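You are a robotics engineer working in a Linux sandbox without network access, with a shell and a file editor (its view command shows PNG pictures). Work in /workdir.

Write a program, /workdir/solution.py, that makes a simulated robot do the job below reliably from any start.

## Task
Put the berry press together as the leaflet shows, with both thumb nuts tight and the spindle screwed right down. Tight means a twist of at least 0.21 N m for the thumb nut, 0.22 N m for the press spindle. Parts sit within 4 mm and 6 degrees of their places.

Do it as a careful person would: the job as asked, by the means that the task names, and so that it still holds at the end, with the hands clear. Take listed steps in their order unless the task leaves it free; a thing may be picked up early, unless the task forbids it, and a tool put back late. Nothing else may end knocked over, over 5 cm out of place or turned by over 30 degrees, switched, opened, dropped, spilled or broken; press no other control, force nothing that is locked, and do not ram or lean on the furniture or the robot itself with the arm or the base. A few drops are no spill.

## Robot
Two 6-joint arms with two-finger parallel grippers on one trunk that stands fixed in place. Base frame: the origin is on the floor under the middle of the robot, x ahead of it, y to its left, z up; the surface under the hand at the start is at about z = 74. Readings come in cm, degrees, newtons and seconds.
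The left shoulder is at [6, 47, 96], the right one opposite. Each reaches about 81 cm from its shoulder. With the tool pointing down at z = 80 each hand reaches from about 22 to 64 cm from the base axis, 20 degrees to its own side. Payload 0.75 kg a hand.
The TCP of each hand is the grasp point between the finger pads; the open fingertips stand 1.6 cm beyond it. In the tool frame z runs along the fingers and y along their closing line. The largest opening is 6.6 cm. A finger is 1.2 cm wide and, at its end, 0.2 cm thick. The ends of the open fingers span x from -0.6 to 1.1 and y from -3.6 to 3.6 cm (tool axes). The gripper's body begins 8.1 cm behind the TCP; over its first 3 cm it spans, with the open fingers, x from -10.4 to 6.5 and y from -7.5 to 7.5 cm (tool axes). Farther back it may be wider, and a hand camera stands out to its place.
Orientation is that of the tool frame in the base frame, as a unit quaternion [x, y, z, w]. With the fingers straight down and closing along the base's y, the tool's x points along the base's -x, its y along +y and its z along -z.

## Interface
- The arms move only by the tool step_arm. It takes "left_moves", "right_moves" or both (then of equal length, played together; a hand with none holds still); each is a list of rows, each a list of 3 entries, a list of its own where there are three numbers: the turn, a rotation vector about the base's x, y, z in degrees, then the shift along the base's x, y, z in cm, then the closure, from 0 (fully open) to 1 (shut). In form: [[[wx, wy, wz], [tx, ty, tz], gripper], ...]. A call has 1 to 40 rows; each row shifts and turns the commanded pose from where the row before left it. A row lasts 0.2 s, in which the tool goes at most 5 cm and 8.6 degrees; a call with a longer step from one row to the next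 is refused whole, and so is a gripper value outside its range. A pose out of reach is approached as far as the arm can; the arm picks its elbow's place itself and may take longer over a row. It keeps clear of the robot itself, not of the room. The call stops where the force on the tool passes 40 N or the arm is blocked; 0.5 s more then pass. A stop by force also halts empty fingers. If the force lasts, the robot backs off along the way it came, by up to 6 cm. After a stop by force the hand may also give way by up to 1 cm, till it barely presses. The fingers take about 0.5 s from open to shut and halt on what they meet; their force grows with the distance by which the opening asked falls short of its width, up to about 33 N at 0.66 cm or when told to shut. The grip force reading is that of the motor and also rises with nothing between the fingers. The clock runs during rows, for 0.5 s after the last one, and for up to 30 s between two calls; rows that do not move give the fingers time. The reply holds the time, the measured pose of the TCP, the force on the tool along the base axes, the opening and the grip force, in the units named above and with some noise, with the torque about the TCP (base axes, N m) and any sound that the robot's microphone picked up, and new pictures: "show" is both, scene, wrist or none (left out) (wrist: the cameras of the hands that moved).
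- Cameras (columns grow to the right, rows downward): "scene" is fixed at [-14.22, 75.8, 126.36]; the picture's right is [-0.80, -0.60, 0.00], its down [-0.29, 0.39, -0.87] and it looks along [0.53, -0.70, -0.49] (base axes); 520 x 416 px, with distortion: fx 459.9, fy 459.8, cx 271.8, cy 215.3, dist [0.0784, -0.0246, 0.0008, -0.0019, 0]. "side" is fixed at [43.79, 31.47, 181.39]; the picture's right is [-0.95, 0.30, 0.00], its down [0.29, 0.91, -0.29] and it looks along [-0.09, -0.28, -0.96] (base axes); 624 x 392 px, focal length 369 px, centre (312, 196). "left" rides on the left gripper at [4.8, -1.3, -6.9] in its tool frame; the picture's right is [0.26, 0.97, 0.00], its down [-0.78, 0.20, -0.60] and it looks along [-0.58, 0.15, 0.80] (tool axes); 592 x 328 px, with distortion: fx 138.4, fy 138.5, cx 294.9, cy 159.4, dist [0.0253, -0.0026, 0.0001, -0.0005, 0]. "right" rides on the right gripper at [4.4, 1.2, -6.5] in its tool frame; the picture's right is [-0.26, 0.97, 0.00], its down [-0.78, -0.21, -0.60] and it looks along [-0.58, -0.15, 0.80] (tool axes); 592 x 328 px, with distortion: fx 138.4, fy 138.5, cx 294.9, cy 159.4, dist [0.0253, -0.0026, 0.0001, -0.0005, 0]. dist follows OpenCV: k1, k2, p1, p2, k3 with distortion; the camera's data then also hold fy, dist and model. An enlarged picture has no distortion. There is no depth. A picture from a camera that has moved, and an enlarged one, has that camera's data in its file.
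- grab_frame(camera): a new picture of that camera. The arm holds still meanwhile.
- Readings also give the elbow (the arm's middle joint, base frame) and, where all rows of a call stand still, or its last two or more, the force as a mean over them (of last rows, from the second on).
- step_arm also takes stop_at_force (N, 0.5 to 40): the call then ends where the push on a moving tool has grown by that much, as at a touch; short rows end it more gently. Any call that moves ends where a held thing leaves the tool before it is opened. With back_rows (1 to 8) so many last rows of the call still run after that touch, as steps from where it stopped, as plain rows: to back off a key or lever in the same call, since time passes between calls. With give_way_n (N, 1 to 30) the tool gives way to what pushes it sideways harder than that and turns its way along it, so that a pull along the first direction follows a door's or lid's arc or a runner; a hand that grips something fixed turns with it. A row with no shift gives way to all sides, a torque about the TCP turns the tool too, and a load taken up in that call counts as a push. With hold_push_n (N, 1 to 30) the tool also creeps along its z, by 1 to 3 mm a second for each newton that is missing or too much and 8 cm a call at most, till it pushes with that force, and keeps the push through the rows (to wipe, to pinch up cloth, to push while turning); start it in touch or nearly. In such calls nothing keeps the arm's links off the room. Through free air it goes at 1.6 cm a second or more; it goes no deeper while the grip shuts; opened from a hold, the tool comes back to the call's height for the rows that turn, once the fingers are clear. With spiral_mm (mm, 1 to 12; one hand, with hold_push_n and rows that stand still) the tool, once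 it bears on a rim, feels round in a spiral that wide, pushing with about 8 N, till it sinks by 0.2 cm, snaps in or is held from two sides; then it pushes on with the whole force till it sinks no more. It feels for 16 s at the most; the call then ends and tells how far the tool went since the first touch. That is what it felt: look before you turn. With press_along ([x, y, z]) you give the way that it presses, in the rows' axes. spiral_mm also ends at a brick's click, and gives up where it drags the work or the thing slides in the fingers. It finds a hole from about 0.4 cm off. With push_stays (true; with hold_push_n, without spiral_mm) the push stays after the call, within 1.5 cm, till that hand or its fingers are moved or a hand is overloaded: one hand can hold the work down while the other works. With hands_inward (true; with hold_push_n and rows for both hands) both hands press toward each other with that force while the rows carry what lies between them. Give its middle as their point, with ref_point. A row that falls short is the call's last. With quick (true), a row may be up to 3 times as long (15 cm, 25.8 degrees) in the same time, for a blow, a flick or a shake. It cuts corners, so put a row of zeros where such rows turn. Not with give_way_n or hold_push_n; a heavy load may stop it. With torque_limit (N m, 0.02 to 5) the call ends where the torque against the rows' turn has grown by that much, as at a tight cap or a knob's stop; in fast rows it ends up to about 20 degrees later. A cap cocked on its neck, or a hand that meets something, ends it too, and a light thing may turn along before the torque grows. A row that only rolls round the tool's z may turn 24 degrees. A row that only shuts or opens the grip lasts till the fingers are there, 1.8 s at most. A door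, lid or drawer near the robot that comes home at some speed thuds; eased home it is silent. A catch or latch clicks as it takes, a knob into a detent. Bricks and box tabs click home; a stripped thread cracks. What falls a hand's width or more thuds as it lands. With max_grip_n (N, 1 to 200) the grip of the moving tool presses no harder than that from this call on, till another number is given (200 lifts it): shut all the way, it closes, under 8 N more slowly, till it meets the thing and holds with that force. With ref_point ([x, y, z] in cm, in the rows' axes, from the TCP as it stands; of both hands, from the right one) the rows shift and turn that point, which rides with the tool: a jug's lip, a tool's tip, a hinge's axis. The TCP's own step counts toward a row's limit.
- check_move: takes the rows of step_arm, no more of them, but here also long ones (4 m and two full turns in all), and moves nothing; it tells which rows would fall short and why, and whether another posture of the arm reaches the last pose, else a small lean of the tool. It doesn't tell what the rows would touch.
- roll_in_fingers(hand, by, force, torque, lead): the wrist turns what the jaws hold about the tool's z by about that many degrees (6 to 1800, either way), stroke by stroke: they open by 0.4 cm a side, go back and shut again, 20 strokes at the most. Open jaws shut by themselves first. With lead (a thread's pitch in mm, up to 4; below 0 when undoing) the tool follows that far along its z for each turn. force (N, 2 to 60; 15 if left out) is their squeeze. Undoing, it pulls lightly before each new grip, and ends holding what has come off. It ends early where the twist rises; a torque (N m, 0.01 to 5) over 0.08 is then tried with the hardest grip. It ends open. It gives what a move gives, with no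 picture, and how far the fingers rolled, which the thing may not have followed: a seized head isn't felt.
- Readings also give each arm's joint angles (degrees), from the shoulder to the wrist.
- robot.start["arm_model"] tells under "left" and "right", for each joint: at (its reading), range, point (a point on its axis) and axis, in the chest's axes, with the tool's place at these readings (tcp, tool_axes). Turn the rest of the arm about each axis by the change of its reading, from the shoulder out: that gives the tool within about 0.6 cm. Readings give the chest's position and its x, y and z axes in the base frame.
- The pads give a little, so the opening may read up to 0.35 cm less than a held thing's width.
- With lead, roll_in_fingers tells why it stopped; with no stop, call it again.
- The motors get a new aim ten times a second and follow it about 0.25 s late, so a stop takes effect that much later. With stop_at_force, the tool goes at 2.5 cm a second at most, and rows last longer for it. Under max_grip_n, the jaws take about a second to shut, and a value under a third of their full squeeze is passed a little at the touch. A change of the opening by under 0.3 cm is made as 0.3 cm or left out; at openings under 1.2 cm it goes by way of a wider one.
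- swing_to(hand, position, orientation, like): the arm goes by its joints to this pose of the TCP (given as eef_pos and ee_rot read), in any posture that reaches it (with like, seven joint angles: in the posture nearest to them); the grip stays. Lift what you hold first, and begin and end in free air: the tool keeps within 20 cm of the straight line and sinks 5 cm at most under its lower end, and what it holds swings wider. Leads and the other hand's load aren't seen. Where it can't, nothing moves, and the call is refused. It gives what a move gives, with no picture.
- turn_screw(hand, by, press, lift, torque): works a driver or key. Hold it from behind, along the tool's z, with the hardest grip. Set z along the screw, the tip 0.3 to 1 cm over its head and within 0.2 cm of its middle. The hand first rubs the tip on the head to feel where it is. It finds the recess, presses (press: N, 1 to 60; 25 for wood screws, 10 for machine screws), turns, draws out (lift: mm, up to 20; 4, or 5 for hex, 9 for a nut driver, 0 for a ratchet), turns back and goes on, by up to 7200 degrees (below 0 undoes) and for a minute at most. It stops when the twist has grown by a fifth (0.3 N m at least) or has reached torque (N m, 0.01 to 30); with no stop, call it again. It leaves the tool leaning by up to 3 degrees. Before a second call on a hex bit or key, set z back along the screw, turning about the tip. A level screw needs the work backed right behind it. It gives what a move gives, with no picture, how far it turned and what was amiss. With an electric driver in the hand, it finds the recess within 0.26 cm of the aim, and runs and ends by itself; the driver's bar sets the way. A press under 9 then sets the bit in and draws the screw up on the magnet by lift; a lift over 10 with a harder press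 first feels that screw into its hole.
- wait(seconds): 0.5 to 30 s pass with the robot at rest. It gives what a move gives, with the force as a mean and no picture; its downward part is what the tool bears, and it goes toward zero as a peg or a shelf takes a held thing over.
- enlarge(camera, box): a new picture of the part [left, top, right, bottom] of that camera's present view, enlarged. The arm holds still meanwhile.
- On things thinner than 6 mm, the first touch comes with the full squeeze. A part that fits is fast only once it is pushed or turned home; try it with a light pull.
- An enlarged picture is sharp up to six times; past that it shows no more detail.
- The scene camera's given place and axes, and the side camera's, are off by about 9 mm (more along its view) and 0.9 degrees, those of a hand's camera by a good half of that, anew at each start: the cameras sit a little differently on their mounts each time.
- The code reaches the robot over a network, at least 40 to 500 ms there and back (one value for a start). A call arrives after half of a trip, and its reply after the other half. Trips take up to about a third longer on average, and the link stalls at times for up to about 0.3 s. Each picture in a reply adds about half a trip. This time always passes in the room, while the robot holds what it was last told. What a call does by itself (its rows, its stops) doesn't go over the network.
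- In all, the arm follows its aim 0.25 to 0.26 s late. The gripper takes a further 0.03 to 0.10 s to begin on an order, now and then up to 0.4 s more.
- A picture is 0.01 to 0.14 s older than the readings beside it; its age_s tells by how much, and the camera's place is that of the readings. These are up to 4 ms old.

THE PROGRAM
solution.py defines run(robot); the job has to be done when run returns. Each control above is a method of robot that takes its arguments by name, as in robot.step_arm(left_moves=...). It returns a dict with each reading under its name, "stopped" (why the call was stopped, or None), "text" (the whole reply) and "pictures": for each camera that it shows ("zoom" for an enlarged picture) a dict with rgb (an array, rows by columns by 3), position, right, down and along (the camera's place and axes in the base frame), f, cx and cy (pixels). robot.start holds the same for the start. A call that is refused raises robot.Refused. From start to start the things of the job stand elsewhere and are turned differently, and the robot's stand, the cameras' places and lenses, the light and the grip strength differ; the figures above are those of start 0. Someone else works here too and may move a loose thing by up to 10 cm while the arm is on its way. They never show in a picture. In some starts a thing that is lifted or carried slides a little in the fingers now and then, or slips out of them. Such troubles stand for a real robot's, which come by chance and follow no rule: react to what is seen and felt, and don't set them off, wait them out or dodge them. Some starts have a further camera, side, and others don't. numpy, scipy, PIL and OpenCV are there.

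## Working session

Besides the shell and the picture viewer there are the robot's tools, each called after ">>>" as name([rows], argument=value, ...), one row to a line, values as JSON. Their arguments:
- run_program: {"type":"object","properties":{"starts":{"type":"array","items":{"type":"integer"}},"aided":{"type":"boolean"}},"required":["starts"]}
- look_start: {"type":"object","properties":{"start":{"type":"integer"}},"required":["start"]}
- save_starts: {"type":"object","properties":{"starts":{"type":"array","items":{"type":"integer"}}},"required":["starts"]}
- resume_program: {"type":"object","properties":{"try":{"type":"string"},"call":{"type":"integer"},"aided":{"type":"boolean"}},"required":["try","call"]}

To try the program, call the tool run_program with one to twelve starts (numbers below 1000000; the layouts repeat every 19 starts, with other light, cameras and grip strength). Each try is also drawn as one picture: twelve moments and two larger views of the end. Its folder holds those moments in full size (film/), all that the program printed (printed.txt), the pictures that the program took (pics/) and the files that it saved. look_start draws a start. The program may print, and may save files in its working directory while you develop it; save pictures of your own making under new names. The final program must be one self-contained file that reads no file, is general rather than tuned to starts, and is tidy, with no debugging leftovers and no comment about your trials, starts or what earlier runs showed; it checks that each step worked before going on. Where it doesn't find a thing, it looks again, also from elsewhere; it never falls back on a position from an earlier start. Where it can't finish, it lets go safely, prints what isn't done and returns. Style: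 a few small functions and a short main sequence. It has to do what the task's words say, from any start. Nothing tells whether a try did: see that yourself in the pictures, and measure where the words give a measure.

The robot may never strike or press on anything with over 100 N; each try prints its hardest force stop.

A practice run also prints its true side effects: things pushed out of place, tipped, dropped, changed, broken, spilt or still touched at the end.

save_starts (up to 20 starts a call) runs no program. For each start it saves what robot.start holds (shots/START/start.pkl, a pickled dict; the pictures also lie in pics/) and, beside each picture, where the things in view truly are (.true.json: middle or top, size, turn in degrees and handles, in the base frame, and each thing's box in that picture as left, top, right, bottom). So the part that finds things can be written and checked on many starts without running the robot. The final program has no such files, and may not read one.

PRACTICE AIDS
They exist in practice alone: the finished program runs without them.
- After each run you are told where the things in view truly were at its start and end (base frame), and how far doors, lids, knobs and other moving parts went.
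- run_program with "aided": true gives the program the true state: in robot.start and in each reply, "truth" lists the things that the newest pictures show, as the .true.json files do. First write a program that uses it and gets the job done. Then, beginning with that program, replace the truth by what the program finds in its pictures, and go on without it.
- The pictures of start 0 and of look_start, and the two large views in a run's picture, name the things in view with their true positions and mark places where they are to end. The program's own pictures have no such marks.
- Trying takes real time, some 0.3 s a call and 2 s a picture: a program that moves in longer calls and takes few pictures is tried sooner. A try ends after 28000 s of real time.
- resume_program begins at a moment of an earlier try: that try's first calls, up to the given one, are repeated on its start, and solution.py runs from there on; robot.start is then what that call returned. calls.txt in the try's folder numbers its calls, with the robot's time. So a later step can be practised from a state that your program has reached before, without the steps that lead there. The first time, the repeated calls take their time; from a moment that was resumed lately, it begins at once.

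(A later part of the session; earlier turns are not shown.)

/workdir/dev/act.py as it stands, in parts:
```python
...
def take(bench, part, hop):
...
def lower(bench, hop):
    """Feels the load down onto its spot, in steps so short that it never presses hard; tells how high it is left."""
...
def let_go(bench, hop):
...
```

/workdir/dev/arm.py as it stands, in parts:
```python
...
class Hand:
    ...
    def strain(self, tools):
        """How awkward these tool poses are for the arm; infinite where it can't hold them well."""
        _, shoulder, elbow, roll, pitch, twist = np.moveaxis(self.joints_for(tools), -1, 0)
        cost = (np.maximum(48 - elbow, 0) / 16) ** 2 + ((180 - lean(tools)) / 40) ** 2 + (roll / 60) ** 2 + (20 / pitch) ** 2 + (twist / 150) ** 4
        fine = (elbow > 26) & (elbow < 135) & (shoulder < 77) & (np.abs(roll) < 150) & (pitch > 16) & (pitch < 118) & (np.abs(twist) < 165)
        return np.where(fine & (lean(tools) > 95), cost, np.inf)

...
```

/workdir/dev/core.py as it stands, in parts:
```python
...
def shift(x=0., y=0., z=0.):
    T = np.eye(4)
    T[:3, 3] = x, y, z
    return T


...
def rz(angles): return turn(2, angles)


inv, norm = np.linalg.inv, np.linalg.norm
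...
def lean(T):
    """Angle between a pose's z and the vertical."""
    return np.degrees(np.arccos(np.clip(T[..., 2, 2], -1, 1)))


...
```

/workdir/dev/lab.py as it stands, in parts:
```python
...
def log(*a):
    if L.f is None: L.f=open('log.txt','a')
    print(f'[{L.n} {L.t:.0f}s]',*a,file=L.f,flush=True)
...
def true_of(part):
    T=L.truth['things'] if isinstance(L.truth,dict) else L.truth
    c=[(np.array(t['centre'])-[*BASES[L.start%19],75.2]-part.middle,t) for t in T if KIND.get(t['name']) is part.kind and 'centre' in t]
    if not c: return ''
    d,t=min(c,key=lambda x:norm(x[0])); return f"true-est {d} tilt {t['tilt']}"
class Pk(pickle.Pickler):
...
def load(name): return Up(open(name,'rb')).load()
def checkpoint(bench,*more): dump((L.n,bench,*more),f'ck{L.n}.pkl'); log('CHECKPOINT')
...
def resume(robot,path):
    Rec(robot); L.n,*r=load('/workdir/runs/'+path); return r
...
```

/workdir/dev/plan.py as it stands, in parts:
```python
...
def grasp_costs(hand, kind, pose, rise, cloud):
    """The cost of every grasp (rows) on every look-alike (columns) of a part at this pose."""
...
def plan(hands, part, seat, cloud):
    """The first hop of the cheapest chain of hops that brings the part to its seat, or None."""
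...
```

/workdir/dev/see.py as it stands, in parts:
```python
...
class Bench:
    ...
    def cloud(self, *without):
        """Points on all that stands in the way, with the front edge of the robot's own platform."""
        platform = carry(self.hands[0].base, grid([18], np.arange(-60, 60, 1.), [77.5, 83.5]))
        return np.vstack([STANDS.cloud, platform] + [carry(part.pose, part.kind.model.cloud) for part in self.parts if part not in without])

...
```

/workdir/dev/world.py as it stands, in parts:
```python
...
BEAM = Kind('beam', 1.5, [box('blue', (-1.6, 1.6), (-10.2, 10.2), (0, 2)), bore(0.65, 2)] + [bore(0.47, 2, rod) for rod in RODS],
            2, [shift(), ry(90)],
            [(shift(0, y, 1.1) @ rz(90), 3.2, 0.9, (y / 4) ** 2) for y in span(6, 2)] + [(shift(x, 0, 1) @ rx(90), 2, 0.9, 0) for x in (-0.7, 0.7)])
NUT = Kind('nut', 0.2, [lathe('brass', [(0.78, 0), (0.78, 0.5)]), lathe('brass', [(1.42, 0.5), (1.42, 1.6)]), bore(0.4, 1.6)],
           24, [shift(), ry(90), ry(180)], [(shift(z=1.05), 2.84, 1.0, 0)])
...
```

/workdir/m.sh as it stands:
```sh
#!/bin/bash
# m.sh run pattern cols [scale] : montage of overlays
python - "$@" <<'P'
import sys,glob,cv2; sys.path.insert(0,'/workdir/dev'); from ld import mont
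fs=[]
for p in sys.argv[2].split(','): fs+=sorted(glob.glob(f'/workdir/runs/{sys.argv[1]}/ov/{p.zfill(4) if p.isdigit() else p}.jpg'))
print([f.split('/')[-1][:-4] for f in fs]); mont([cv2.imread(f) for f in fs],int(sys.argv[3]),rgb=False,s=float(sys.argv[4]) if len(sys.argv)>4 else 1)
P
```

```bash
cd /workdir && sed -n '/CHECKP/,$p' runs/014_start16/log.txt | sed 's/ M \[[^]]*\]//; s/  */ /g; s/ hand \[[^]]*\]//' | grep -v ' open ' | cut -c1-170 | head -75
```

```text
[28 46s] CHECKPOINT
[28 46s] PLAN post [ 7.5 20. 5.5] right 2.4 tilt 45>45 to [-0. -8.6 1.95] [ 50. 49. 69. -41. 82. 122.]
[29 56s] follow 28 miss [ 0.07 -0.28 -1.22 -0.25 0.64 0.28] F [-8.9 -9.3 1.6] lead [ 0.86 -0.06]
[31 56s] look r q0.98 post [-0.05 0.02 -0.05 0.21 -0.04 -0. ] at [ 7.45 20. 5.45] lean 0.2 true-est [0.05 0. 0.05] tilt 0 base [0. 0. 0.]
[33 61s] follow 2 miss [-0.36 0.13 -0.65 -0.08 0.22 0.07] F [ 8.5 8.9 -0.8] lead [-0.54 0.25]
[34 62s] follow 1 miss [ 0.14 0.09 0.54 0.53 -0.38 -0.12] F [ 1.9 3. -5.6] lead [-1.5 -0.63]
[35 64s] follow 1 miss [-0.04 -0.18 -0.19 -0.23 0.17 -0.16] F [1.6 1.2 2.7] lead [0.61 0.4 ]
[37 64s] look r q0.98 post [-0.02 -0.02 0.02 -0.18 0.03 -0. ] at [ 7.43 20. 5.47] lean 0.0 true-est [0.07 0. 0.03] tilt 0 base [0. 0. 0.]
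[38 68s] follow 5 miss [-0.16 -0.19 -0.21 -0.14 0.17 -0.05] F [1.2 1.2 3.5] lead [0.84 0.5 ]
[39 69s] follow 1 miss [ 0.11 0.03 0.06 -0.18 -0.36 -0.24] F [-11.6 -11.9 2. ] lead [ 0.73 -0.35]
[41 73s] follow 3 miss [ 0.08 0.14 0.16 0.45 -0.16 -0.13] F [ 4.1 3.9 -6.2] lead [-1.59 -0.57] foot [ 7.44 20.28 2.12]
[42 81s] follow 36 miss [ 0.07 0.32 0.61 -2.44 0.56 0.24] F [-1.9 -2.2 1.3] lead [0.63 0.2 ] foot [-0.03 -8.71 19.52]
[44 81s] look r q0.81 post [-0.32 -0.21 -0.57 -0.79 0.42 -1.37] at [-0.25 -8.61 24.44] lean 3.4 true-est [-0.05 0.01 0.66] tilt 3 base [0. 0. 0.]
[45 84s] follow 2 miss [-0.03 0.01 0.2 -0.26 -0.1 -0.08] F [ 9. 11.7 1.2] lead [-1.07 0.35] foot [-0.01 -8.63 17.6 ]
[47 84s] look r q0.83 post [ 0.15 -0.09 0.05 0.19 -0.16 -0.17] at [ 0.11 -8.72 23.15] lean 0.3 true-est [-0.11 0.12 0.55] tilt 1 base [0. 0. 0.]
[48 88s] follow 6 miss [-0.05 0.02 0. 0.31 -0.33 0.16] F [0.4 0.3 3.2] lead [0.69 0.46] foot [ 0. -8.52 15.9 ]
[49 90s] follow 2 miss [ 0.02 -0.01 0.51 -0.01 -0.51 0.38] F [1.3 3.4 9.6] lead [1.81 1.35] foot [ 0.11 -8.61 15.81]
[51 90s] look r q0.83 post [0.01 0.08 0.05 0.62 0.49 0.06] at [ 0.12 -8.59 21.36] lean 0.6 true-est [-0.12 0.19 0.54] tilt 1 base [0. 0. 0.]
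[52 93s] follow 2 miss [-0.04 0.09 0.63 -0.1 -0.5 0.59] F [-2.6 -2.4 7.4] lead [1.92 0.92] foot [ 0.04 -8.53 15.87]
[54 93s] look r q0.83 post [0.06 0.03 0.03 0.18 0.1 0.01] at [ 0.07 -8.51 21.4 ] lean 0.4 true-est [-0.07 0.11 0.5 ] tilt 1 base [0. 0. 0.]
[55 97s] follow 6 miss [-0.09 0.04 0.04 0.26 -0.1 -0.22] F [0.2 0.9 3. ] lead [0.64 0.44] foot [-0.13 -8.52 15.94]
[56 99s] follow 2 miss [ 0.03 0.01 0.56 -0.16 -0.59 0.2 ] F [ 2.9 5.4 11.3] lead [1.97 1.62] foot [ 0.08 -8.62 15.9 ]
[58 99s] look r q0.81 post [-0.11 0.11 -0. 1.01 1.09 0.02] at [ 0.02 -8.6 21.4 ] lean 1.0 true-est [-0.02 0.2 0.5 ] tilt 1 base [0. 0. 0.]
[59 103s] follow 6 miss [-0.05 0.02 0.06 0.36 -0.11 -0.05] F [0.4 0.6 3.1] lead [0.67 0.46] foot [-0. -8.48 15.96]
[60 105s] follow 2 miss [ 0.02 0.01 0.55 -0.27 -0.48 0.6 ] F [ 1.2 2.9 10. ] lead [1.94 1.39] foot [ 0.13 -8.6 15.92]
[62 105s] look r q0.77 post [-0. 0.12 0.02 0.66 0.71 -0.05] at [ 0.15 -8.52 21.43] lean 0.5 true-est [-0.05 0.12 0.47] tilt 1 base [0. 0. 0.]
[63 109s] follow 6 miss [-0.1 0.03 0.17 0.32 -0.06 0.32] F [0.1 0.8 3.2] lead [0.69 0.47] foot [-0.07 -8.54 16.07]
[64 110s] follow 2 miss [ 0.01 -0.03 0.47 -0.21 -0.43 0.71] F [-0.2 0.8 8.1] lead [1.75 1.09] foot [ 0.1 -8.69 15.94]
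[66 110s] look r q0.75 post [-0.04 0.15 0.02 0.58 0.6 -0.03] at [ 0.08 -8.57 21.46] lean 0.4 true-est [0.02 0.07 0.44] tilt 1 base [0. 0. 0.]
[67 114s] follow 6 miss [-0.03 0.05 0.08 0.37 -0.07 0.09] F [0.7 0.7 3.8] lead [0.79 0.54] foot [ 0.01 -8.46 15.98]
[68 116s] follow 2 miss [ 0.09 0.02 0.56 -0.31 -0.41 0.6 ] F [ 1.8 3.9 10.6] lead [1.98 1.49] foot [ 0.19 -8.61 15.94]
[70 116s] look r q0.73 post [-0.05 0.12 0.01 1.1 0.97 -0.03] at [ 0.2 -8.56 21.45] lean 1.0 true-est [-0. 0.16 0.45] tilt 1 base [0. 0. 0.]
[71 120s] follow 6 miss [-0.05 -0.02 0.11 0.4 -0.25 0.24] F [0.1 0.6 3. ] lead [0.66 0.44] foot [-0.2 -8.76 16.01]
[72 122s] follow 2 miss [-0.02 -0.01 0.15 0.31 -0.21 0.21] F [0.1 0.8 3.2] lead [0.68 0.46] foot [-0.18 -8.77 15.56]
[73 124s] follow 2 miss [-0.02 -0.03 0.04 0.21 -0.17 0.18] F [0.4 0.9 3. ] lead [0.63 0.45] foot [-0.18 -8.81 14.77]
[74 126s] follow 3 miss [-0.02 -0.08 0.15 0.1 -0.25 0.32] F [0.5 1.3 3. ] lead [0.6 0.46] foot [-0.17 -8.88 13.53]
[75 128s] follow 5 miss [-0.05 -0.15 0.12 0.18 -0.4 0.26] F [0.3 1.5 3. ] lead [0.63 0.47] foot [-0.17 -8.93 11.38]
[76 130s] follow 6 miss [-0.02 -0.14 0.5 0.07 -0.19 0.8 ] F [1.1 1.5 5.2] lead [1.07 0.76] foot [-0.18 -8.94 9.39]
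[77 133s] follow 6 miss [-0.02 -0.11 0.45 0.27 -0.46 0.99] F [2. 1.4 5.4] lead [1.11 0.81] foot [-0.13 -8.88 7.34]
[78 136s] follow 6 miss [-0.03 -0.07 0.36 0.15 -0.43 0.41] F [-4.6 -5. 2.4] lead [ 0.78 -0.1 ] foot [-0.15 -8.85 5.2 ]
[79 138s] follow 6 miss [ 0.02 -0.15 0.41 0.19 -0.59 0.74] F [ 1.3 -0.5 4.2] lead [0.95 0.54] foot [-0.07 -8.93 3.11]
[80 140s] follow 4 miss [-0.03 -0.09 0.28 0.3 -0.67 0.14] F [-4.4 -6.1 3. ] lead [ 0.84 -0.15] foot [-0.11 -8.85 1.84]
[82 140s] look r q0.58 post [ 0.1 0.23 0.59 -0.33 -0.31 0.17] at [-0.1 -8.62 7.92] lean 1.0 true-est [ 0.1 0.02 -0.12] tilt 1 base [-0.09 -0.01 0.33]
[83 143s] follow 2 miss [-0.18 0.04 0.6 0.28 -0.17 0.64] F [-5.4 -3.6 7.9] lead [1.84 0.47] foot [-0.08 -8.55 2.15]
[84 145s] follow 2 miss [-0.18 0.04 0.6 0.17 -0.16 0.54] F [-3.6 -1.2 7.2] lead [1.63 0.6 ] foot [-0.08 -8.56 2.15]
[86 145s] look r q0.64 post [ 0.07 -0.07 0.09 -0.94 -0.4 0.02] at [-0.06 -8.56 7.74] lean 1.0 true-est [ 0.16 -0.04 -0.24] tilt 0 base [-0.05 -0.02 0.18]
[86 145s] LOWERED 0.2923704058657628
[88 151s] follow 5 miss [-0.09 -0.11 0.07 0.63 -0.37 0.32] F [ 1.7 0.6 -5.8] lead [-1.25 -0.57]
[91 152s] look r q0.80 post [ 0.01 0.12 0.07 -0.1 -0.13 0. ] at [-0.03 -8.49 7.52] lean 0.2 true-est [ 0.13 -0.01 -0.02] tilt 0 base [-0.06 -0.03 0.17]
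[91 152s] CHECKPOINT
[91 152s] PLAN post [ 7.5 28. 5.5] left 2.4 tilt 38>37 to [-0.08 8.57 1.95] [-51. 56. 57. -10. 30. 16.]
[92 160s] follow 19 miss [ 0.04 0.07 0.2 0.74 1.23 -0.5 ] F [-0.9 0.2 2.5] lead [0.43 0.34]
[93 164s] follow 17 miss [-0.09 0.23 -0.6 1.48 0.46 0.29] F [-9. 10.2 0.5] lead [ 0.73 -0.42]
[95 164s] look l q0.99 post [-0.17 -0. -0.17 -0.61 -0.3 -0. ] at [ 7.31 28.06 5.33] lean 0.7 true-est [ 0.19 -0.06 0.17] tilt 0 base [-0.06 -0.03 0.17]
[97 169s] follow 2 miss [-0.02 -0.15 -0.01 0.07 -0.29 -0.22] F [ 6.9 -7.6 -0.1] lead [-0.4 0.43]
[99 169s] look l q0.99 post [-0.01 -0.06 0.08 0.08 0.16 -0. ] at [ 7.31 27.98 5.4 ] lean 0.5 true-est [0.19 0.02 0.1 ] tilt 0 base [-0.06 -0.03 0.17]
[100 173s] follow 8 miss [-0.14 -0.06 0.08 -0.24 -0.85 -0.27] F [ 1.6 -2.2 3.4] lead [0.73 0.55]
[102 177s] follow 3 miss [ 0.11 -0.11 0.12 -0.44 -0.27 0.07] F [ 1.4 -0.4 -6.5] lead [-1.43 -0.67] foot [ 7.45 27.8 2.03]
[103 183s] follow 24 miss [ 0.35 -0.33 -0.3 0.18 1.75 -0.02] F [-9.3 12.2 -3.9] lead [ 0.64 -0.32] foot [ 0.02 8.27 18.6 ]
[105 183s] look l q0.69 post [-0.34 -0.01 -0.1 0.7 0.48 -0.19] at [-0.11 8.17 24. ] lean 2.4 true-est [0.11 0.03 0.1 ] tilt 3 base [-0.08 -0.01 0.29]
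[106 186s] follow 1 miss [-0.13 -0.08 0.19 -0.25 -0.36 -0.27] F [ 13.1 -15.4 1.9] lead [-1.3 0.35] foot [-0.21 8.48 17.59]
[108 186s] look l q0.73 post [ 0.08 0.02 -0.04 -0.56 -0.65 0.1 ] at [-0.23 8.58 23.05] lean 1.3 true-est [0.23 0.02 0.15] tilt 0 base [-0.09 0.01 0.33]
[109 190s] follow 6 miss [-0.06 -0.15 0.44 -0.59 -0.23 -0. ] F [ 5.7 -7.1 9.6] lead [1.48 1.35] foot [-0.17 8.38 16.34]
[110 192s] follow 2 miss [-0.06 0.03 -0.02 -0.29 -0.15 0.02] F [ 3.9 -5.3 5.1] lead [0.7 0.76] foot [-0.18 8.59 15.72]
[111 194s] follow 2 miss [-0.06 0.05 0.1 -0.15 -0.06 0.17] F [ 1.7 -1.5 4.3] lead [0.86 0.62] foot [-0.19 8.63 15.09]
[112 196s] follow 3 miss [-0.07 0.09 0.06 -0.22 -0.03 0.04] F [ 1.7 -2.5 4. ] lead [0.75 0.6 ] foot [-0.21 8.66 13.99]
[113 198s] follow 4 miss [-0.17 0.14 0.08 -0.26 -0.17 -0.12] F [ 2.1 -2.7 3.9] lead [0.73 0.62] foot [-0.28 8.71 12.13]
[114 200s] follow 6 miss [-0.17 0.12 0.08 -0.09 -0.1 -0.07] F [ 0.9 -0.7 3.5] lead [0.8 0.51] foot [-0.3 8.71 9.71]
[115 203s] follow 6 miss [-0.2 0.15 0.24 -0.44 -0.48 -0.16] F [ 2.8 -4. 4.8] lead [0.93 0.83] foot [-0.28 8.69 7.45]
[116 205s] follow 6 miss [-0.21 0.19 0.29 -0.15 -0.43 -0.51] F [-1.7 1.2 2.7] lead [0.75 0.27] foot [-0.29 8.77 5.24]
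[117 208s] follow 6 miss [-0.12 0.08 0.59 -0.44 -0.35 -0.32] F [-0.3 0.1 4.5] lead [1.11 0.56] foot [-0.21 8.62 3.33]
[118 210s] follow 4 miss [-0.12 0.08 0.61 -0.42 -0.53 -0.34] F [ 0.1 -0.2 4.4] lead [1.05 0.56] foot [-0.19 8.63 2.16]
[119 212s] follow 2 miss [-0.12 0.11 0.51 -0.52 -0.43 -0.22] F [-0.2 0.2 4.9] lead [1.19 0.61] foot [-0.2 8.64 2.06]
[121 212s] look l q0.85 post [ 0.1 -0.15 -0.02 -0.76 -0.45 0.01] at [-0.19 8.62 7.54] lean 1.6 true-est [ 0.19 -0.12 -0.04] tilt 0 base [-0.1 0.01 0.05]
[121 212s] LOWERED 0.09371560843947879
```

```bash
cd /workdir && cat > lg.sh <<'E'
#!/bin/bash
# lg.sh run from to : compact log
awk -v a=$2 -v b=$3 '{n=substr($1,2)+0; if(n>=a&&n<=b)print}' runs/$1/log.txt | sed 's/ M \[[^]]*\]//; s/  */ /g; s/\[ /[/g; s/ \]/]/g; s/ hand \[[^]]*\]//; s/ lead \[[^]]*\]//; s/\(miss \[[^ ]* [^ ]* [^ ]*\)[^]]*/\1/; s/ [0-9]*s\]/]/; s/0\./\./g; s/follow/f/' | grep -v ' open ' | cut -c1-200
E
chmod +x lg.sh; grep -E 'PLAN|LOWERED|CHECK' runs/014_start1/log.txt | cut -c1-150; grep -E 'look' runs/014_start1/log.txt | sed 's/.*base//' | tr -d '\n' | sed 's/  */ /g'
```

```text
[30 41s] CHECKPOINT
[30 41s] PLAN stave [-0.5 17.   4.1] left 2.5 tilt 22>22 to [ 3.18 -3.18  2.  ] [-50.  64.  40.   4.  54.  -0.]
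[57 85s] LOWERED 0.11228002530672643
[62 91s] CHECKPOINT
[62 91s] PLAN stave [-7.5 17.   4.1] left 1.4 tilt 22>22 to [4.49 0.15 2.  ] [-41.  68.  33. -17.  66.  60.]
[86 128s] LOWERED -0.06443319863390262
[91 134s] CHECKPOINT
[91 134s] PLAN stave [-0.5 22.5  4.1] NONE
[91 134s] PLAN stave [-0.5 22.5  4.1] left 1.4 tilt 38>37 to [-0.05 -4.46  2.  ] [-62.  66.  42.  41.  60. -73.]
[112 167s] LOWERED -0.006031572776108884
[117 173s] CHECKPOINT
[117 173s] PLAN stave [-7.5 22.5  4.1] left 1.4 tilt 15>15 to [-3.24 -3.18  2.  ] [-54.  61.  43.   4.  62.  -4.]
[138 208s] LOWERED -0.1266242047784707
[143 215s] CHECKPOINT
[143 215s] PLAN stave [-0.5 28.   4.1] left 2.5 tilt 8>7 to [-0.08  4.47  2.  ] [-46.  60.  43.  -2.  73.  43.]
[171 259s] LOWERED -0.008770280403643582
[176 265s] CHECKPOINT
[176 265s] PLAN stave [-7.5 28.   4.1] left 1.4 tilt 8>7 to [-4.59 -0.03  2.  ] [-53.  60.  45.  -2.  69.  36.]
[201 304s] LOWERED -0.08321197332938679
[206 310s] CHECKPOINT
[206 310s] PLAN stave [-0.5 33.5  4.1] left 1.4 tilt 0>0 to [-3.35  3.1   2.  ] [-50.  59.  47.   1.  73. -97.]
[236 360s] LOWERED 0.26786143239774685
[241 366s] CHECKPOINT
[241 366s] PLAN hoop [ -4.43 -20.45   0.68] right 1.36 tilt 7>7 to [-0.08 -0.11  8.38] [ 60.  64.  33. -13.  80.  53.]
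[263 403s] LOWERED -0.15034542837885922
[268 408s] CHECKPOINT
[268 408s] PLAN ram [ -7.79 -32.76   4.53] right 2.4 tilt 22>22 to [-0.05 -0.47  2.  ] [53. 59. 45. -7. 55. -2.]
[295 448s] LOWERED -0.24491953040982883
[300 454s] CHECKPOINT
 [-0.05 0.14 -0.14] [-0.06 0.16 -0.22] [-0.06 0.15 -0.23] [-0.06 0.15 -0.22] [-0.01 0.16 -0.15] [-0.01 0.16 -0.1 ] [-0.02 0.07 0.04] [-0.02 0.06 0.07] [-0.02 0.05 0.07] [-0.03 0.05 0.06] [-0.05 0.05 0.26] [-0.07 0.04 0.24] [-0.06 0.03 0.1 ] [-0.06 0.02 0.06] [-0.06 0.02 0.05] [-0.06 0.02 0.05] [-0.06 0.02 -0.15] [-0.05 -0.01 -0.15] [-0.06 -0.02 -0.17] [-0.06 -0.02 -0.18] [-0.06 -0.02 -0.16] [-0.06 -0.02 -0.18] [-0.09 -0.04 -0.16] [-0.09 -0.03 -0.17] [-0.09 -0.03 -0.17] [-0.09 -0.03 -0.16] [-0.1 -0.04 -0.16] [-0.1 -0.04 -0.16] [-0.05 0.01 0.42] [-0.09 0.02 0.45] [-0.09 0. 0.41] [-0.09 -0.01 0.41] [-0.09 -0.01 0.4 ] [-0.09 -0.01 0.49] [-0.09 -0. 0.53] [-0.11 -0.01 0.94] [-0.12 -0.02 0.97] [-0.11 -0.03 1.07] [-0.11 -0.03 1.07] [-0.11 -0.03 1.07] [-0.11 -0.04 1.2 ] [-0.11 -0.04 1.32] [-0.11 -0.09 3.5 ] [-0.11 -0.1 4.2 ] [-0.08 -0.09 4.54] [-0.08 -0.11 4.54] [-0.09 -0.12 4.51] [-0.09 -0.12 4.51] [-0.09 -0.15 4.5 ] [-0.09 -0.18 4.46] [-0.05 -0.47 6.28] [-0.05 -0.47 6.47] [-0.05 -0.47 6.49] [-0.05 -0.48 6.53] [-0.05 -0.49 6.56] [-0.05 -0.5 6.55] [-0.01 -0.52 6.29] [-0.01 -0.53 6.28]
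```

```bash
cd /workdir && ./m.sh 014_start16 '44,51,108' 1 && ./lg.sh 014_start1 214 236
```

```text
['0044', '0051', '0108']
[214] f 7 miss [.04 .03 -.03] F [1.8 -.2 3.7]
[216] f 5 miss [.11 -.03 .03] F [.2 -.1 -6.5] foot [-.29 33.51 3.22]
[217] f 26 miss [.13 -.26 -.58] F [-8.8 11. -.3] foot [-3.17 2.99 5.72]
[218] localize q.33 [-.71 .3 -.23 2.82 .34 -1.93]
[219] look l q.54 stave [-.57 .57 .02 1.96 -.16 -1.96] at [-3.79 3.32 9.83] lean 3.5 true-est [-.41 -.72 -.03] tilt 1 base [-.11 -.04 1.2]
[220] f 1 miss [-.1 -.01 .09] F [12.2 -15. -1.7] foot [-3.45 3.08 4.89]
[221] localize q.32 [.12 .03 .04 .04 .34 -.04]
[222] look l q.55 stave [.12 .07 .11 .15 .09 .28] at [-3.33 3.13 9.09] lean .3 true-est [-.37 -.73 .01] tilt 3 base [-.11 -.04 1.32]
[223] f 6 miss [-.24 .08 .5] F [4. -6.1 13.3] foot [-3.61 3.09 3.81]
[224] f 2 miss [-.13 .03 .6] F [-2.5 2.3 7.3] foot [-3.47 3.04 3.8]
[225] localize q.35 [.01 .1 .06 .3 .19 -.28]
[226] look l q.58 stave [.05 .26 .06 2.06 .68 -.29] at [-3.39 3.19 7.96] lean 1.6 true-est [-.41 -.79 -.06] tilt 1 base [-.11 -.09 3.5]
[227] f 5 miss [-.19 -.06 .12] F [1.9 -2.3 5.6] foot [-3.66 2.79 3.42]
[228] f 2 miss [-.15 -.08 .38] F [-6.6 6.2 5.8] foot [-3.62 2.77 3.21]
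[229] f 2 miss [-.12 -.1 .6] F [-1.9 .9 7.2] foot [-3.6 2.75 3.14]
[230] localize q.39 [.06 .14 .05 -.6 .56 -.1]
[231] look l q.55 stave [.12 .08 .01 -.89 -.05 .15] at [-3.48 2.92 7.25] lean 1.3 true-est [-.42 -.92 -.05] tilt 4 base [-.11 -.1 4.2]
[232] f 2 miss [-.06 .05 .36] F [-9.5 1.7 2.1] foot [-3.55 2.81 2.81]
[233] f 2 miss [-.03 .03 .55] F [-7.8 8.3 6.5] foot [-3.53 2.81 2.41]
[234] f 2 miss [-.03 .01 .69] F [-1.3 .1 7.6] foot [-3.53 2.78 2.29]
[235] localize q.41 [-.02 .09 -.02 -.03 -.05 -.04]
[236] look l q.60 stave [.07 .06 -.03 -.17 -.03 .11] at [-3.46 2.89 6.37] lean .7 true-est [-.44 -.99 -.07] tilt 3 base [-.08 -.09 4.54]
[236] LOWERED .26786143239774685
```

View /tmp/a.png

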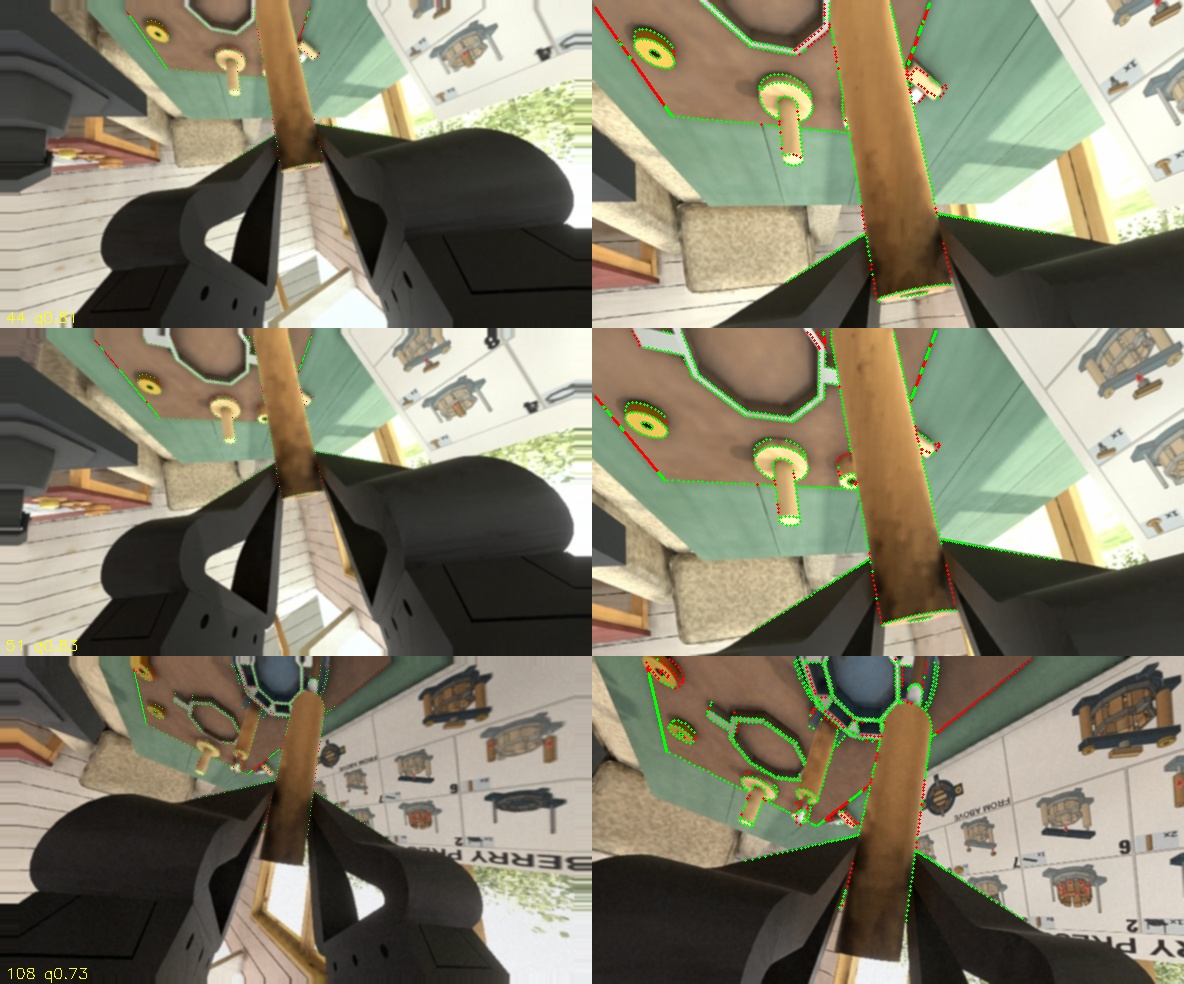

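```bash
cd /workdir && ./lg.sh 014_start1 152 210 | sed 's/stave \[[^]]*\]//'
```

```text
[153] f 5 miss [.31 -.11 .01] F [.4 -.3 -6.5] foot [-.07 27.82 3.33]
[154] f 19 miss [.29 .21 -.36] F [-8.5 8.5 -.] foot [.2 4.77 5.94]
[155] localize q.33 [.71 1. .5 .53 -.69 -.63]
[156] look l q.48  at [1.01 5.73 1.39] lean 1.2 true-est [-.21 -.83 -.19] tilt 1 base [-.1 -.04 -.16]
[157] f 2 miss [-.24 -.14 -.25] F [4.2 -4. 2.7] foot [-.29 4.34 4.55]
[158] f 1 miss [-.03 -.32 .12] F [-12.1 12.1 -1.4] foot [-.1 4.1 4.92]
[159] f 1 miss [-.07 -.07 .08] F [1.4 -11.3 -1.8] foot [-.13 4.39 4.88]
[160] localize q.33 [.12 .14 -.81 -1.78 1.16 .2]
[161] look l q.29  at [-.09 4.73 8.1] lean 3.3 true-est [-.21 -1.13 .7] tilt 1 base [-.1 -.04 -.16]
[162] f 4 miss [.01 .03 -.1] F [5.8 -6.4 8.3] foot [-.16 4.48 3.2]
[163] f 2 miss [. -.29 .61] F [5.1 -5.6 13.6] foot [-.08 4.07 3.14]
[165] look l q1.00  at [.42 4.09 7.69] lean .8 true-est [-.82 -.89 .21] tilt 0 base [-.05 .01 .42]
[166] f 6 miss [-.06 .07 .05] F [-4.2 4.5 2.6] foot [-.14 4.59 3.35]
[167] f 2 miss [-. .03 .27] F [2.1 -1.6 3.9] foot [-.07 4.54 3.02]
[168] f 2 miss [.02 .04 .19] F [.4 -.5 3.6] foot [-.05 4.53 2.42]
[169] f 2 miss [. .05 .22] F [2.9 -2.6 4.] foot [-.05 4.53 1.82]
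[171] look l q.70  at [-.16 5.35 6.05] lean 8.4 true-est [-.84 -1.75 .05] tilt 3 base [-.09 .02 .45]
[171] LOWERED -.008770280403643582
[173] f 4 miss [.06 -.07 .07] F [.9 -1.4 -6.]
[176] look l q.71  at [-.16 4.54 6.14] lean .1 true-est [-.74 -1.04 -.04] tilt 0 base [-.09 . .41]
[176] CHECKPOINT
[176] PLAN  left 1.4 tilt 8>7 to [-4.59 -.03 2.] [-53. 6. 45. -2. 69. 36.]
[177] f 17 miss [-.25 .06 .45] F [7.3 -5.9 -1.4]
[178] localize q.40 [-2.22 -1.24 -.52 -.38 -1.31 6.62]
[179] look l q.82  at [-7.45 28.09 3.87] lean .9 true-est [-.05 -.09 .23] tilt 0 base [-.09 -.01 .41]
[181] f 3 miss [.11 .12 .07] F [-6.4 3.2 1.2]
[182] localize q.39 [-.04 -.04 .08 .01 .2 .07]
[183] look l q.55  at [-7.55 28.01 4.05] lean .7 true-est [.05 -.01 .05] tilt 0 base [-.09 -.01 .4]
[184] f 7 miss [.18 -.08 .11] F [1.6 -1.1 3.6]
[186] f 5 miss [.24 -.16 .08] F [. -.2 -6.8] foot [-7.3 27.68 3.43]
[187] f 27 miss [.19 -.15 -.38] F [-2.3 3.2 2.2] foot [-4.51 -.19 5.92]
[189] look l q.62  at [-4.22 .55 8.83] lean 2.6 true-est [-.28 -1.05 .07] tilt 1 base [-.09 -.01 .49]
[190] f 2 miss [-.1 -.1 .24] F [11.3 -13.9 -1.6] foot [-4.65 -.18 5.04]
[192] look l q.66  at [-4.77 -.09 9.21] lean .3 true-est [-.23 -1.11 .19] tilt 2 base [-.09 -. .53]
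[193] f 6 miss [-.02 -.16 .23] F [-.1 -.2 5.1] foot [-4.59 -.27 3.53]
[194] f 2 miss [.02 -.26 .34] F [2.5 -3.6 5.1] foot [-4.53 -.4 3.27]
[195] f 2 miss [.03 -.23 .49] F [3. -4.4 4.5] foot [-4.51 -.37 3.14]
[197] look l q.59  at [-4.64 -.14 7.21] lean .9 true-est [-.16 -1.16 .19] tilt 3 base [-.11 -.01 .94]
[198] f 2 miss [.01 -.17 .17] F [-7. 9.3 1.7] foot [-4.57 -.3 2.55]
[199] f 2 miss [-.01 -.14 .32] F [2.1 -3.2 5.2] foot [-4.55 -.29 1.92]
[201] look l q.59  at [-4.7 -.15 6.02] lean 1.2 true-est [-.1 -1.25 .18] tilt 3 base [-.12 -.02 .97]
[201] LOWERED -.08321197332938679
[203] f 6 miss [.08 -.07 .16] F [1.5 -1.5 -5.6]
[205] localize q.41 [.06 -.29 -.04 -.21 -.11 -.07]
[206] look l q.56  at [-4.64 -.33 5.9] lean 2.0 true-est [-.16 -1.27 .2] tilt 0 base [-.11 -.03 1.07]
[206] CHECKPOINT
[206] PLAN  left 1.4 tilt 0>0 to [-3.35 3.1 2.] [-5. 59. 47. 1. 73. -97.]
[207] f 23 miss [-.34 -.04 .19] F [-2.9 .9 1.3]
[209] look l q.53  at [-.44 33.5 3.98] lean .2 true-est [-.06 . .12] tilt 0 base [-.11 -.03 1.07]
```

```bash
cd /workdir && ./m.sh 014_start1 '156,161,165' 1
```

```text
['0156', '0161', '0165']
```

View /tmp/a.png

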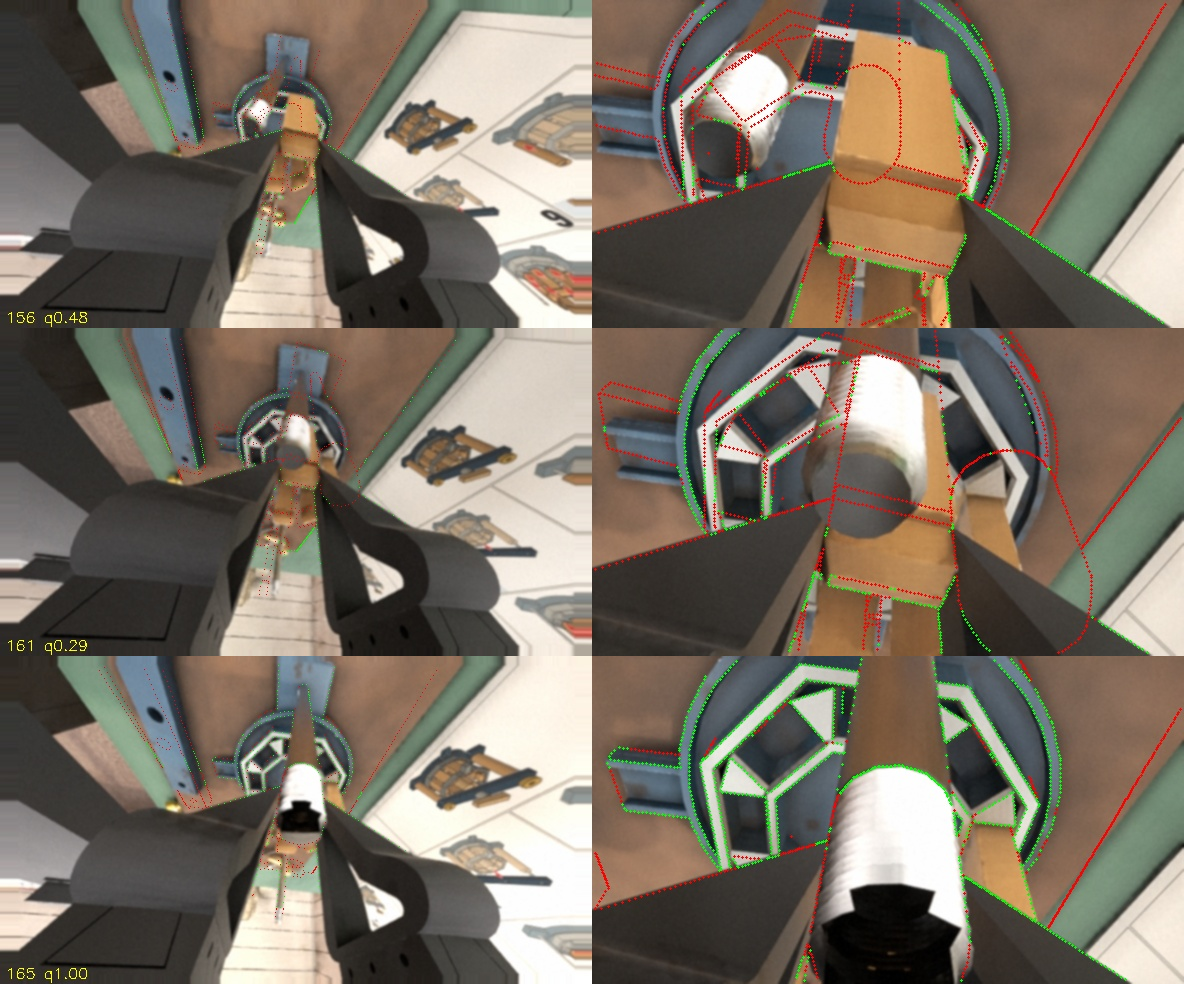

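```bash
cd /workdir && tail -n 2 runs/014_start3/log.txt runs/014_start16/log.txt | cut -c1-200; ls runs/014_start3/ck* runs/014_start16/ck*; cd dev; cat > o10.py <<'P'
from lab import *
n,b=load('/workdir/runs/014_start3/ck101.pkl')
p=[p for p in b.parts if p.kind is BEAM][0]; print(p.pose)
for T,r in ((p.pose,0),(b.seats[BEAM][0].pose,3.45)):
  for h in b.hands:
    c=grasp_costs(h,BEAM,T,r,b.cloud(p)); print(np.isfinite(c).sum(),c.min(), np.isfinite(h.strain(T@BEAM.turns@BEAM.grasps[:,None])).sum())
    g=np.argsort(c.min(1))[:8]; print([(BEAM.grasps[k][:3,3].round(1).tolist(),round(180-lean(BEAM.grasps[k])),c[k].min().round(1)) for k in g][:4])
P
python o10.py
```

```text
==> runs/014_start3/log.txt <==
[101 187s] CHECKPOINT
[101 187s] PLAN beam [-17.58  18.22   1.09] NONE

==> runs/014_start16/log.txt <==
[126 220s] CHECKPOINT
[126 220s] PLAN beam [-13.05  23.36   0.48] NONE
runs/014_start16/ck126.pkl
runs/014_start16/ck28.pkl
runs/014_start16/ck91.pkl
runs/014_start3/ck101.pkl
runs/014_start3/ck28.pkl
runs/014_start3/ck62.pkl
[[  0.94   0.15   0.3  -17.88]
 [ -0.15   0.99  -0.04  18.26]
 [ -0.3   -0.     0.95   0.14]
 [  0.     0.     0.     1.  ]]
0 inf 245
[([-0.0, -6.3, 0.2], 180, np.float64(inf)), ([-0.0, -6.4, 0.2], 172, np.float64(inf)), ([-0.0, -6.5, 0.3], 165, np.float64(inf)), ([-0.0, -6.6, 0.4], 158, np.float64(inf))]
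0 inf 105
[([-0.0, -6.3, 0.2], 180, np.float64(inf)), ([-0.0, -6.4, 0.2], 172, np.float64(inf)), ([-0.0, -6.5, 0.3], 165, np.float64(inf)), ([-0.0, -6.6, 0.4], 158, np.float64(inf))]
55 0.9721118108486424 73
[([-0.0, -6.1, 2.0], 22, np.float64(1.0)), ([-0.0, -4.2, 2.0], 30, np.float64(1.1)), ([-0.0, -6.2, 2.0], 30, np.float64(1.2)), ([0.0, 6.6, 1.8], 22, np.float64(1.5))]
146 0.3802524907007848 158
[([0.0, 0.3, 2.0], 0, np.float64(0.4)), ([0.0, -1.7, 2.0], 0, np.float64(0.4)), ([0.0, -3.7, 2.0], 0, np.float64(0.4)), ([0.0, -5.7, 2.0], 0, np.float64(0.4))]
```

```bash
cd /workdir && python - <<'P'
s=open('dev/lab.py').read()
s=s.replace('''return f"true-est {d} tilt {t['tilt']}"''','''return f"true-est {d} tilt {t['tilt']} yaw {t['yaw']}"''')
open('dev/lab.py','w').write(s)
P
cat > dev/e4.py <<'P'
def place(bench,kind,k,keep=False):
    seat=bench.seats[kind][k]
    part=min((p for p in bench.parts if p.kind is kind and not p.seat),key=lambda p:norm(p.middle))
    for n in range(3):
        hop=plan(bench.hands,part,seat,bench.cloud(part))
        if hop is None: raise SystemExit
        if not take(bench,part,hop): print('take failed'); raise SystemExit
        if keep and hop.spot is seat: checkpoint(bench,hop); return
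        log('LOWERED',lower(bench,hop)); let_go(bench,hop)
        if hop.spot is seat: break
    part.seat=seat; checkpoint(bench)
@guarded
def run(robot):
    bench,=resume(robot,'014_start3/ck101.pkl')
    p=[p for p in bench.parts if p.kind is BEAM][0]; p.pose=shift(-17.3,18.2)@rz(81-90)
    place(bench,BEAM,0); place(bench,NUT,1,True)
P
./build.sh core.py world.py arm.py plan.py see.py act.py lab.py e4.py && python solution.py
```

```text
(no output)
```

>>> resume_program(try="014_start3", call=101, aided=true)

```text
start 3: the program ran to its end; ended at 309 s after 68 calls; force stops 0; side effects: press nut1 is still touched; picture: runs/015_start3/film.png
truly, at the start (base frame, cm): oak stave middle [32.5, 9.0, 79.3], turned -90.0 degrees; oak stave middle [32.5, 14.5, 79.3], turned -90.0 degrees; oak stave middle [32.5, 20.0, 79.3], turned -90.0 degrees; oak stave middle [32.5, 25.5, 79.3], turned -90.0 degrees; oak stave middle [39.5, 9.0, 79.3], turned -90.0 degrees; oak stave middle [39.5, 14.5, 79.3], turned -90.0 degrees; oak stave middle [39.5, 20.0, 79.3], turned -90.0 degrees; oak stave middle [39.5, 25.5, 79.3], turned -90.0 degrees; basket hoop middle [35.5, -28.5, 76.0], turned -90.0 degrees; press ram middle [32.4, -40.2, 79.9], turned 7.0 degrees; press beam middle [22.7, 10.2, 76.2], turned 81.0 degrees; hollow post middle [47.5, 12.0, 80.7], turned -90.0 degrees; hollow post middle [47.5, 20.0, 80.7], turned -90.0 degrees; thumb nut middle [23.6, -21.7, 76.0], turned 96.0 degrees; thumb nut middle [22.3, -40.4, 76.0], turned -139.0 degrees; press spindle middle [50.2, -36.7, 76.3], turned -113.0 degrees
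truly, at the end (base frame, cm): oak stave middle [32.5, 9.0, 79.3], turned -90.0 degrees; oak stave middle [32.5, 14.5, 79.3], turned -90.0 degrees; oak stave middle [32.5, 20.0, 79.3], turned -90.0 degrees; oak stave middle [32.5, 25.5, 79.3], turned -90.0 degrees; oak stave middle [39.5, 9.0, 79.3], turned -90.0 degrees; oak stave middle [39.5, 14.5, 79.3], turned -90.0 degrees; oak stave middle [39.5, 20.0, 79.3], turned -90.0 degrees; oak stave middle [39.5, 25.5, 79.3], turned -90.0 degrees; basket hoop middle [35.5, -28.5, 76.0], turned -90.0 degrees; press ram middle [32.4, -40.2, 79.9], turned 7.0 degrees; press beam middle [38.2, -5.0, 89.9], turned 95.0 degrees; hollow post middle [42.3, -12.9, 82.7], turned 16.0 degrees; hollow post middle [37.3, 3.6, 82.7], turned -62.0 degrees; thumb nut middle [23.9, -21.2, 78.1], turned 96.0 degrees; thumb nut middle [22.3, -40.4, 76.0], turned -139.0 degrees; press spindle middle [50.1, -36.8, 76.3], turned -113.0 degrees
```

```bash
cd /workdir && ./lg.sh 015_start3 101 170 | sed 's/beam \[[^]]*\]//'
```

```text
[101] PLAN  left 3.2 tilt 15>15 to [. . 12.95] [-52. 58. 36. -9. 76. 4.]
[102] f 12 miss [-.3 .21 .5] F [1. -1.6 3.8]
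[104] look l q.91  at [-17.32 18.17 .97] lean .3 true-est [.02 .03 .03] tilt 0 yaw 81.0 base [. . -.17]
[106] f 2 miss [.12 -.01 .1] F [-3.4 4.9 2.7]
[108] look l q.76  at [-17.33 18.19 .99] lean .3 true-est [.03 .01 .01] tilt 0 yaw 81.0 base [. . -.17]
[109] f 4 miss [-.21 .03 .08] F [-.5 .4 3.7]
[111] f 3 miss [-.06 -.02 -.26] F [-.7 .1 -11.3] foot [-17.56 18.21 1.73]
[112] f 17 miss [.27 -.04 -1.44] F [-12.2 15.6 -6.9] foot [.25 .01 17.34]
[114] look l q.90  at [.26 -.13 17.66] lean 2.8 true-est [-.16 .13 .44] tilt 3 yaw 9.0 base [.01 -. -.11]
[115] f 1 miss [.17 .1 -.51] F [15.4 -19.8 -1.8] foot [.21 .13 16.83]
[116] f 1 miss [-.09 .09 -.94] F [17.2 -21.6 -.7] foot [-.1 .11 16.41]
[117] f 1 miss [.03 .03 -.13] F [-2.9 3.8 -8.7] foot [.02 .04 17.24]
[119] look l q.88  at [.04 -.05 18.4] lean .5 true-est [-.14 .15 .5] tilt 0 yaw 9.0 base [.01 -. -.08]
[120] f 5 miss [-.19 .12 .13] F [9.8 -11.8 .7] foot [-.18 .12 16.01]
[121] f 2 miss [-.05 .06 -.13] F [3.3 -4. 4.8] foot [-.06 .05 15.31]
[122] f 2 miss [-.03 .04 .39] F [4.4 -4.5 13.3] foot [-.02 .01 14.76]
[123] f 3 miss [-.01 -. .97] F [4. -4.3 17.5] foot [.03 -.04 14.44]
[124] f 4 miss [-. -.02 1.5] F [-6.4 9.4 15.1] foot [.03 -.06 14.45]
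[126] look l q.89  at [-.09 -.03 16.21] lean 6.3 true-est [-.11 .13 .29] tilt 6 yaw 89.0 base [.01 -.02 .15]
[127] f 2 miss [-.02 -.02 .37] F [-11.3 15.8 2.] foot [-.05 -.06 14.58]
[128] f 3 miss [-.02 -. 1.43] F [2.9 -3. 2.1] foot [-.02 -.06 14.6]
[130] look l q.86  at [-.06 -.03 16.12] lean 6.4 true-est [-.14 .13 .38] tilt 6 yaw 89.0 base [.05 . .36]
[131] f 2 miss [.09 -.14 .51] F [-6.7 1.2 2.6] foot [-.02 -.1 14.57]
[132] f 3 miss [. -.02 1.39] F [2.8 -3.1 17.] foot [. -.1 14.57]
[134] look l q.77  at [-.02 -.08 16.] lean 6.4 true-est [-.18 .08 .5] tilt 6 yaw 89.0 base [.11 -. .85]
[135] f 2 miss [.33 -.73 .93] F [9.5 -13.4 6.8] foot [-.4 .5 14.61]
[136] f 3 miss [.59 -.71 1.54] F [2.9 -4.9 6.3] foot [-.05 .39 14.65]
[138] look l q.84  at [-.06 .07 15.99] lean 7.1 true-est [-.14 .33 .51] tilt 7 yaw 92.0 base [.2 .1 2.43]
[139] f 2 miss [.09 -1.25 1.29] F [8.1 -13.8 7.1] foot [-1.03 .56 14.89]
[141] look l q.91  at [-1.11 .46 16.38] lean 8.8 true-est [-.19 .54 .62] tilt 9 yaw 91.0 base [.04 -.01 1.86]
[142] f 3 miss [-.83 -1.74 1.16] F [5. -13.7 5.8] foot [-2.87 1.3 15.04]
[143] f 7 miss [-.58 -1.69 1.64] F [4.8 -12.1 9.7] foot [-2.55 1.23 15.01]
[144] localize q.40 [.16 .58 .05 .34 .38 .25]
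[145] look l q.84  at [-2.48 1.81 16.86] lean 1.5 true-est [-.32 -.11 .54] tilt 10 yaw 9.0 base [-.1 .05 1.31]
[146] f 6 miss [-.67 -1.4 .86] F [1.2 -5.6 2.9] foot [-4. 3.27 15.07]
[147] f 11 miss [-.08 -.81 1.34] F [-1. .8 7.7] foot [-3.25 3.62 14.35]
[148] f 10 miss [-.16 -.63 2.38] F [-3.7 3.5 17.7] foot [-3.13 3.62 14.32]
[149] localize q.39 [-.11 -.01 .2 .1 -.13 -.09]
[150] look l q.71  at [-3.27 3.51 14.6] lean 7.3 true-est [-.13 -.21 .2] tilt 8 yaw 91.0 base [-.25 -.07 1.49]
[151] f 10 miss [-.28 .68 1.52] F [-11.7 16. 2.7] foot [-1.66 2.35 13.57]
[152] localize q.39 [-.02 .13 -.26 .15 -.26 .13]
[153] look l q.51  at [-1.59 2.77 14.19] lean 7.2 true-est [-.21 .23 .51] tilt 7 yaw 95.0 base [-.22 .02 2.41]
[153] LOWERED .25036278924791944
[155] f 6 miss [.03 -.02 .1] F [2.9 -4. -3.7]
[157] localize q.30 [-.07 -.13 .03 .19 -.23 .06]
[158] look l q.09  at [-.15 -.06 14.58] lean 1.1 true-est [-1.65 3.06 .12] tilt 7 yaw 95.0 base [-.23 . 2.64]
[158] CHECKPOINT
[158] PLAN nut [-16.32 -13.67 .77] right 2.84 tilt 1>0 to [.16 -8.59 14.95] [42. 34. 74. -1. 72. 86.]
[159] f 22 miss [-.12 -.15 .51] F [8.2 -.4 5.2]
[160] f 17 miss [-.13 -.26 .26] F [1.3 1.4 4.]
[161] localize q.37 [-.08 -.71 -.61 -.03 -1.38 -.22]
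[162] look r q.94 nut [.21 -1.12 -.87 .88 .11 -.02] at [-16.11 -14.8 -.1] lean 1.6 true-est [-.29 1.1 .9] tilt 0 yaw 96.0 base [-.23 -. 2.52]
[164] f 2 miss [-.03 .12 .25] F [.8 1.2 3.4]
[165] localize q.41 [-.04 .92 .03 1.06 .04 .67]
[166] look r q.12 nut [.02 .44 -.14 2.12 .08 -.02] at [-16.09 -14.4 -.24] lean 3.6 true-est [-.31 .7 1.04] tilt 0 yaw 96.0 base [-.23 -. 2.55]
[167] f 5 miss [.01 .03 .07] F [1.2 1.7 4.1]
[169] f 3 miss [.16 .32 .04] F [-.8 -.3 -7.4] foot [-15.93 -14. 1.]
[169] CHECKPOINT
```

```bash
cd /workdir && ./m.sh 015_start3 '119,126,145' 1; ls runs/015_start3/film
```

```text
['0119', '0126', '0145']
00_0s.png
01_16s.png
02_40s.png
03_63s.png
04_85s.png
05_101s.png
06_130s.png
07_155s.png
08_186s.png
09_222s.png
10_260s.png
11_309s.png
```

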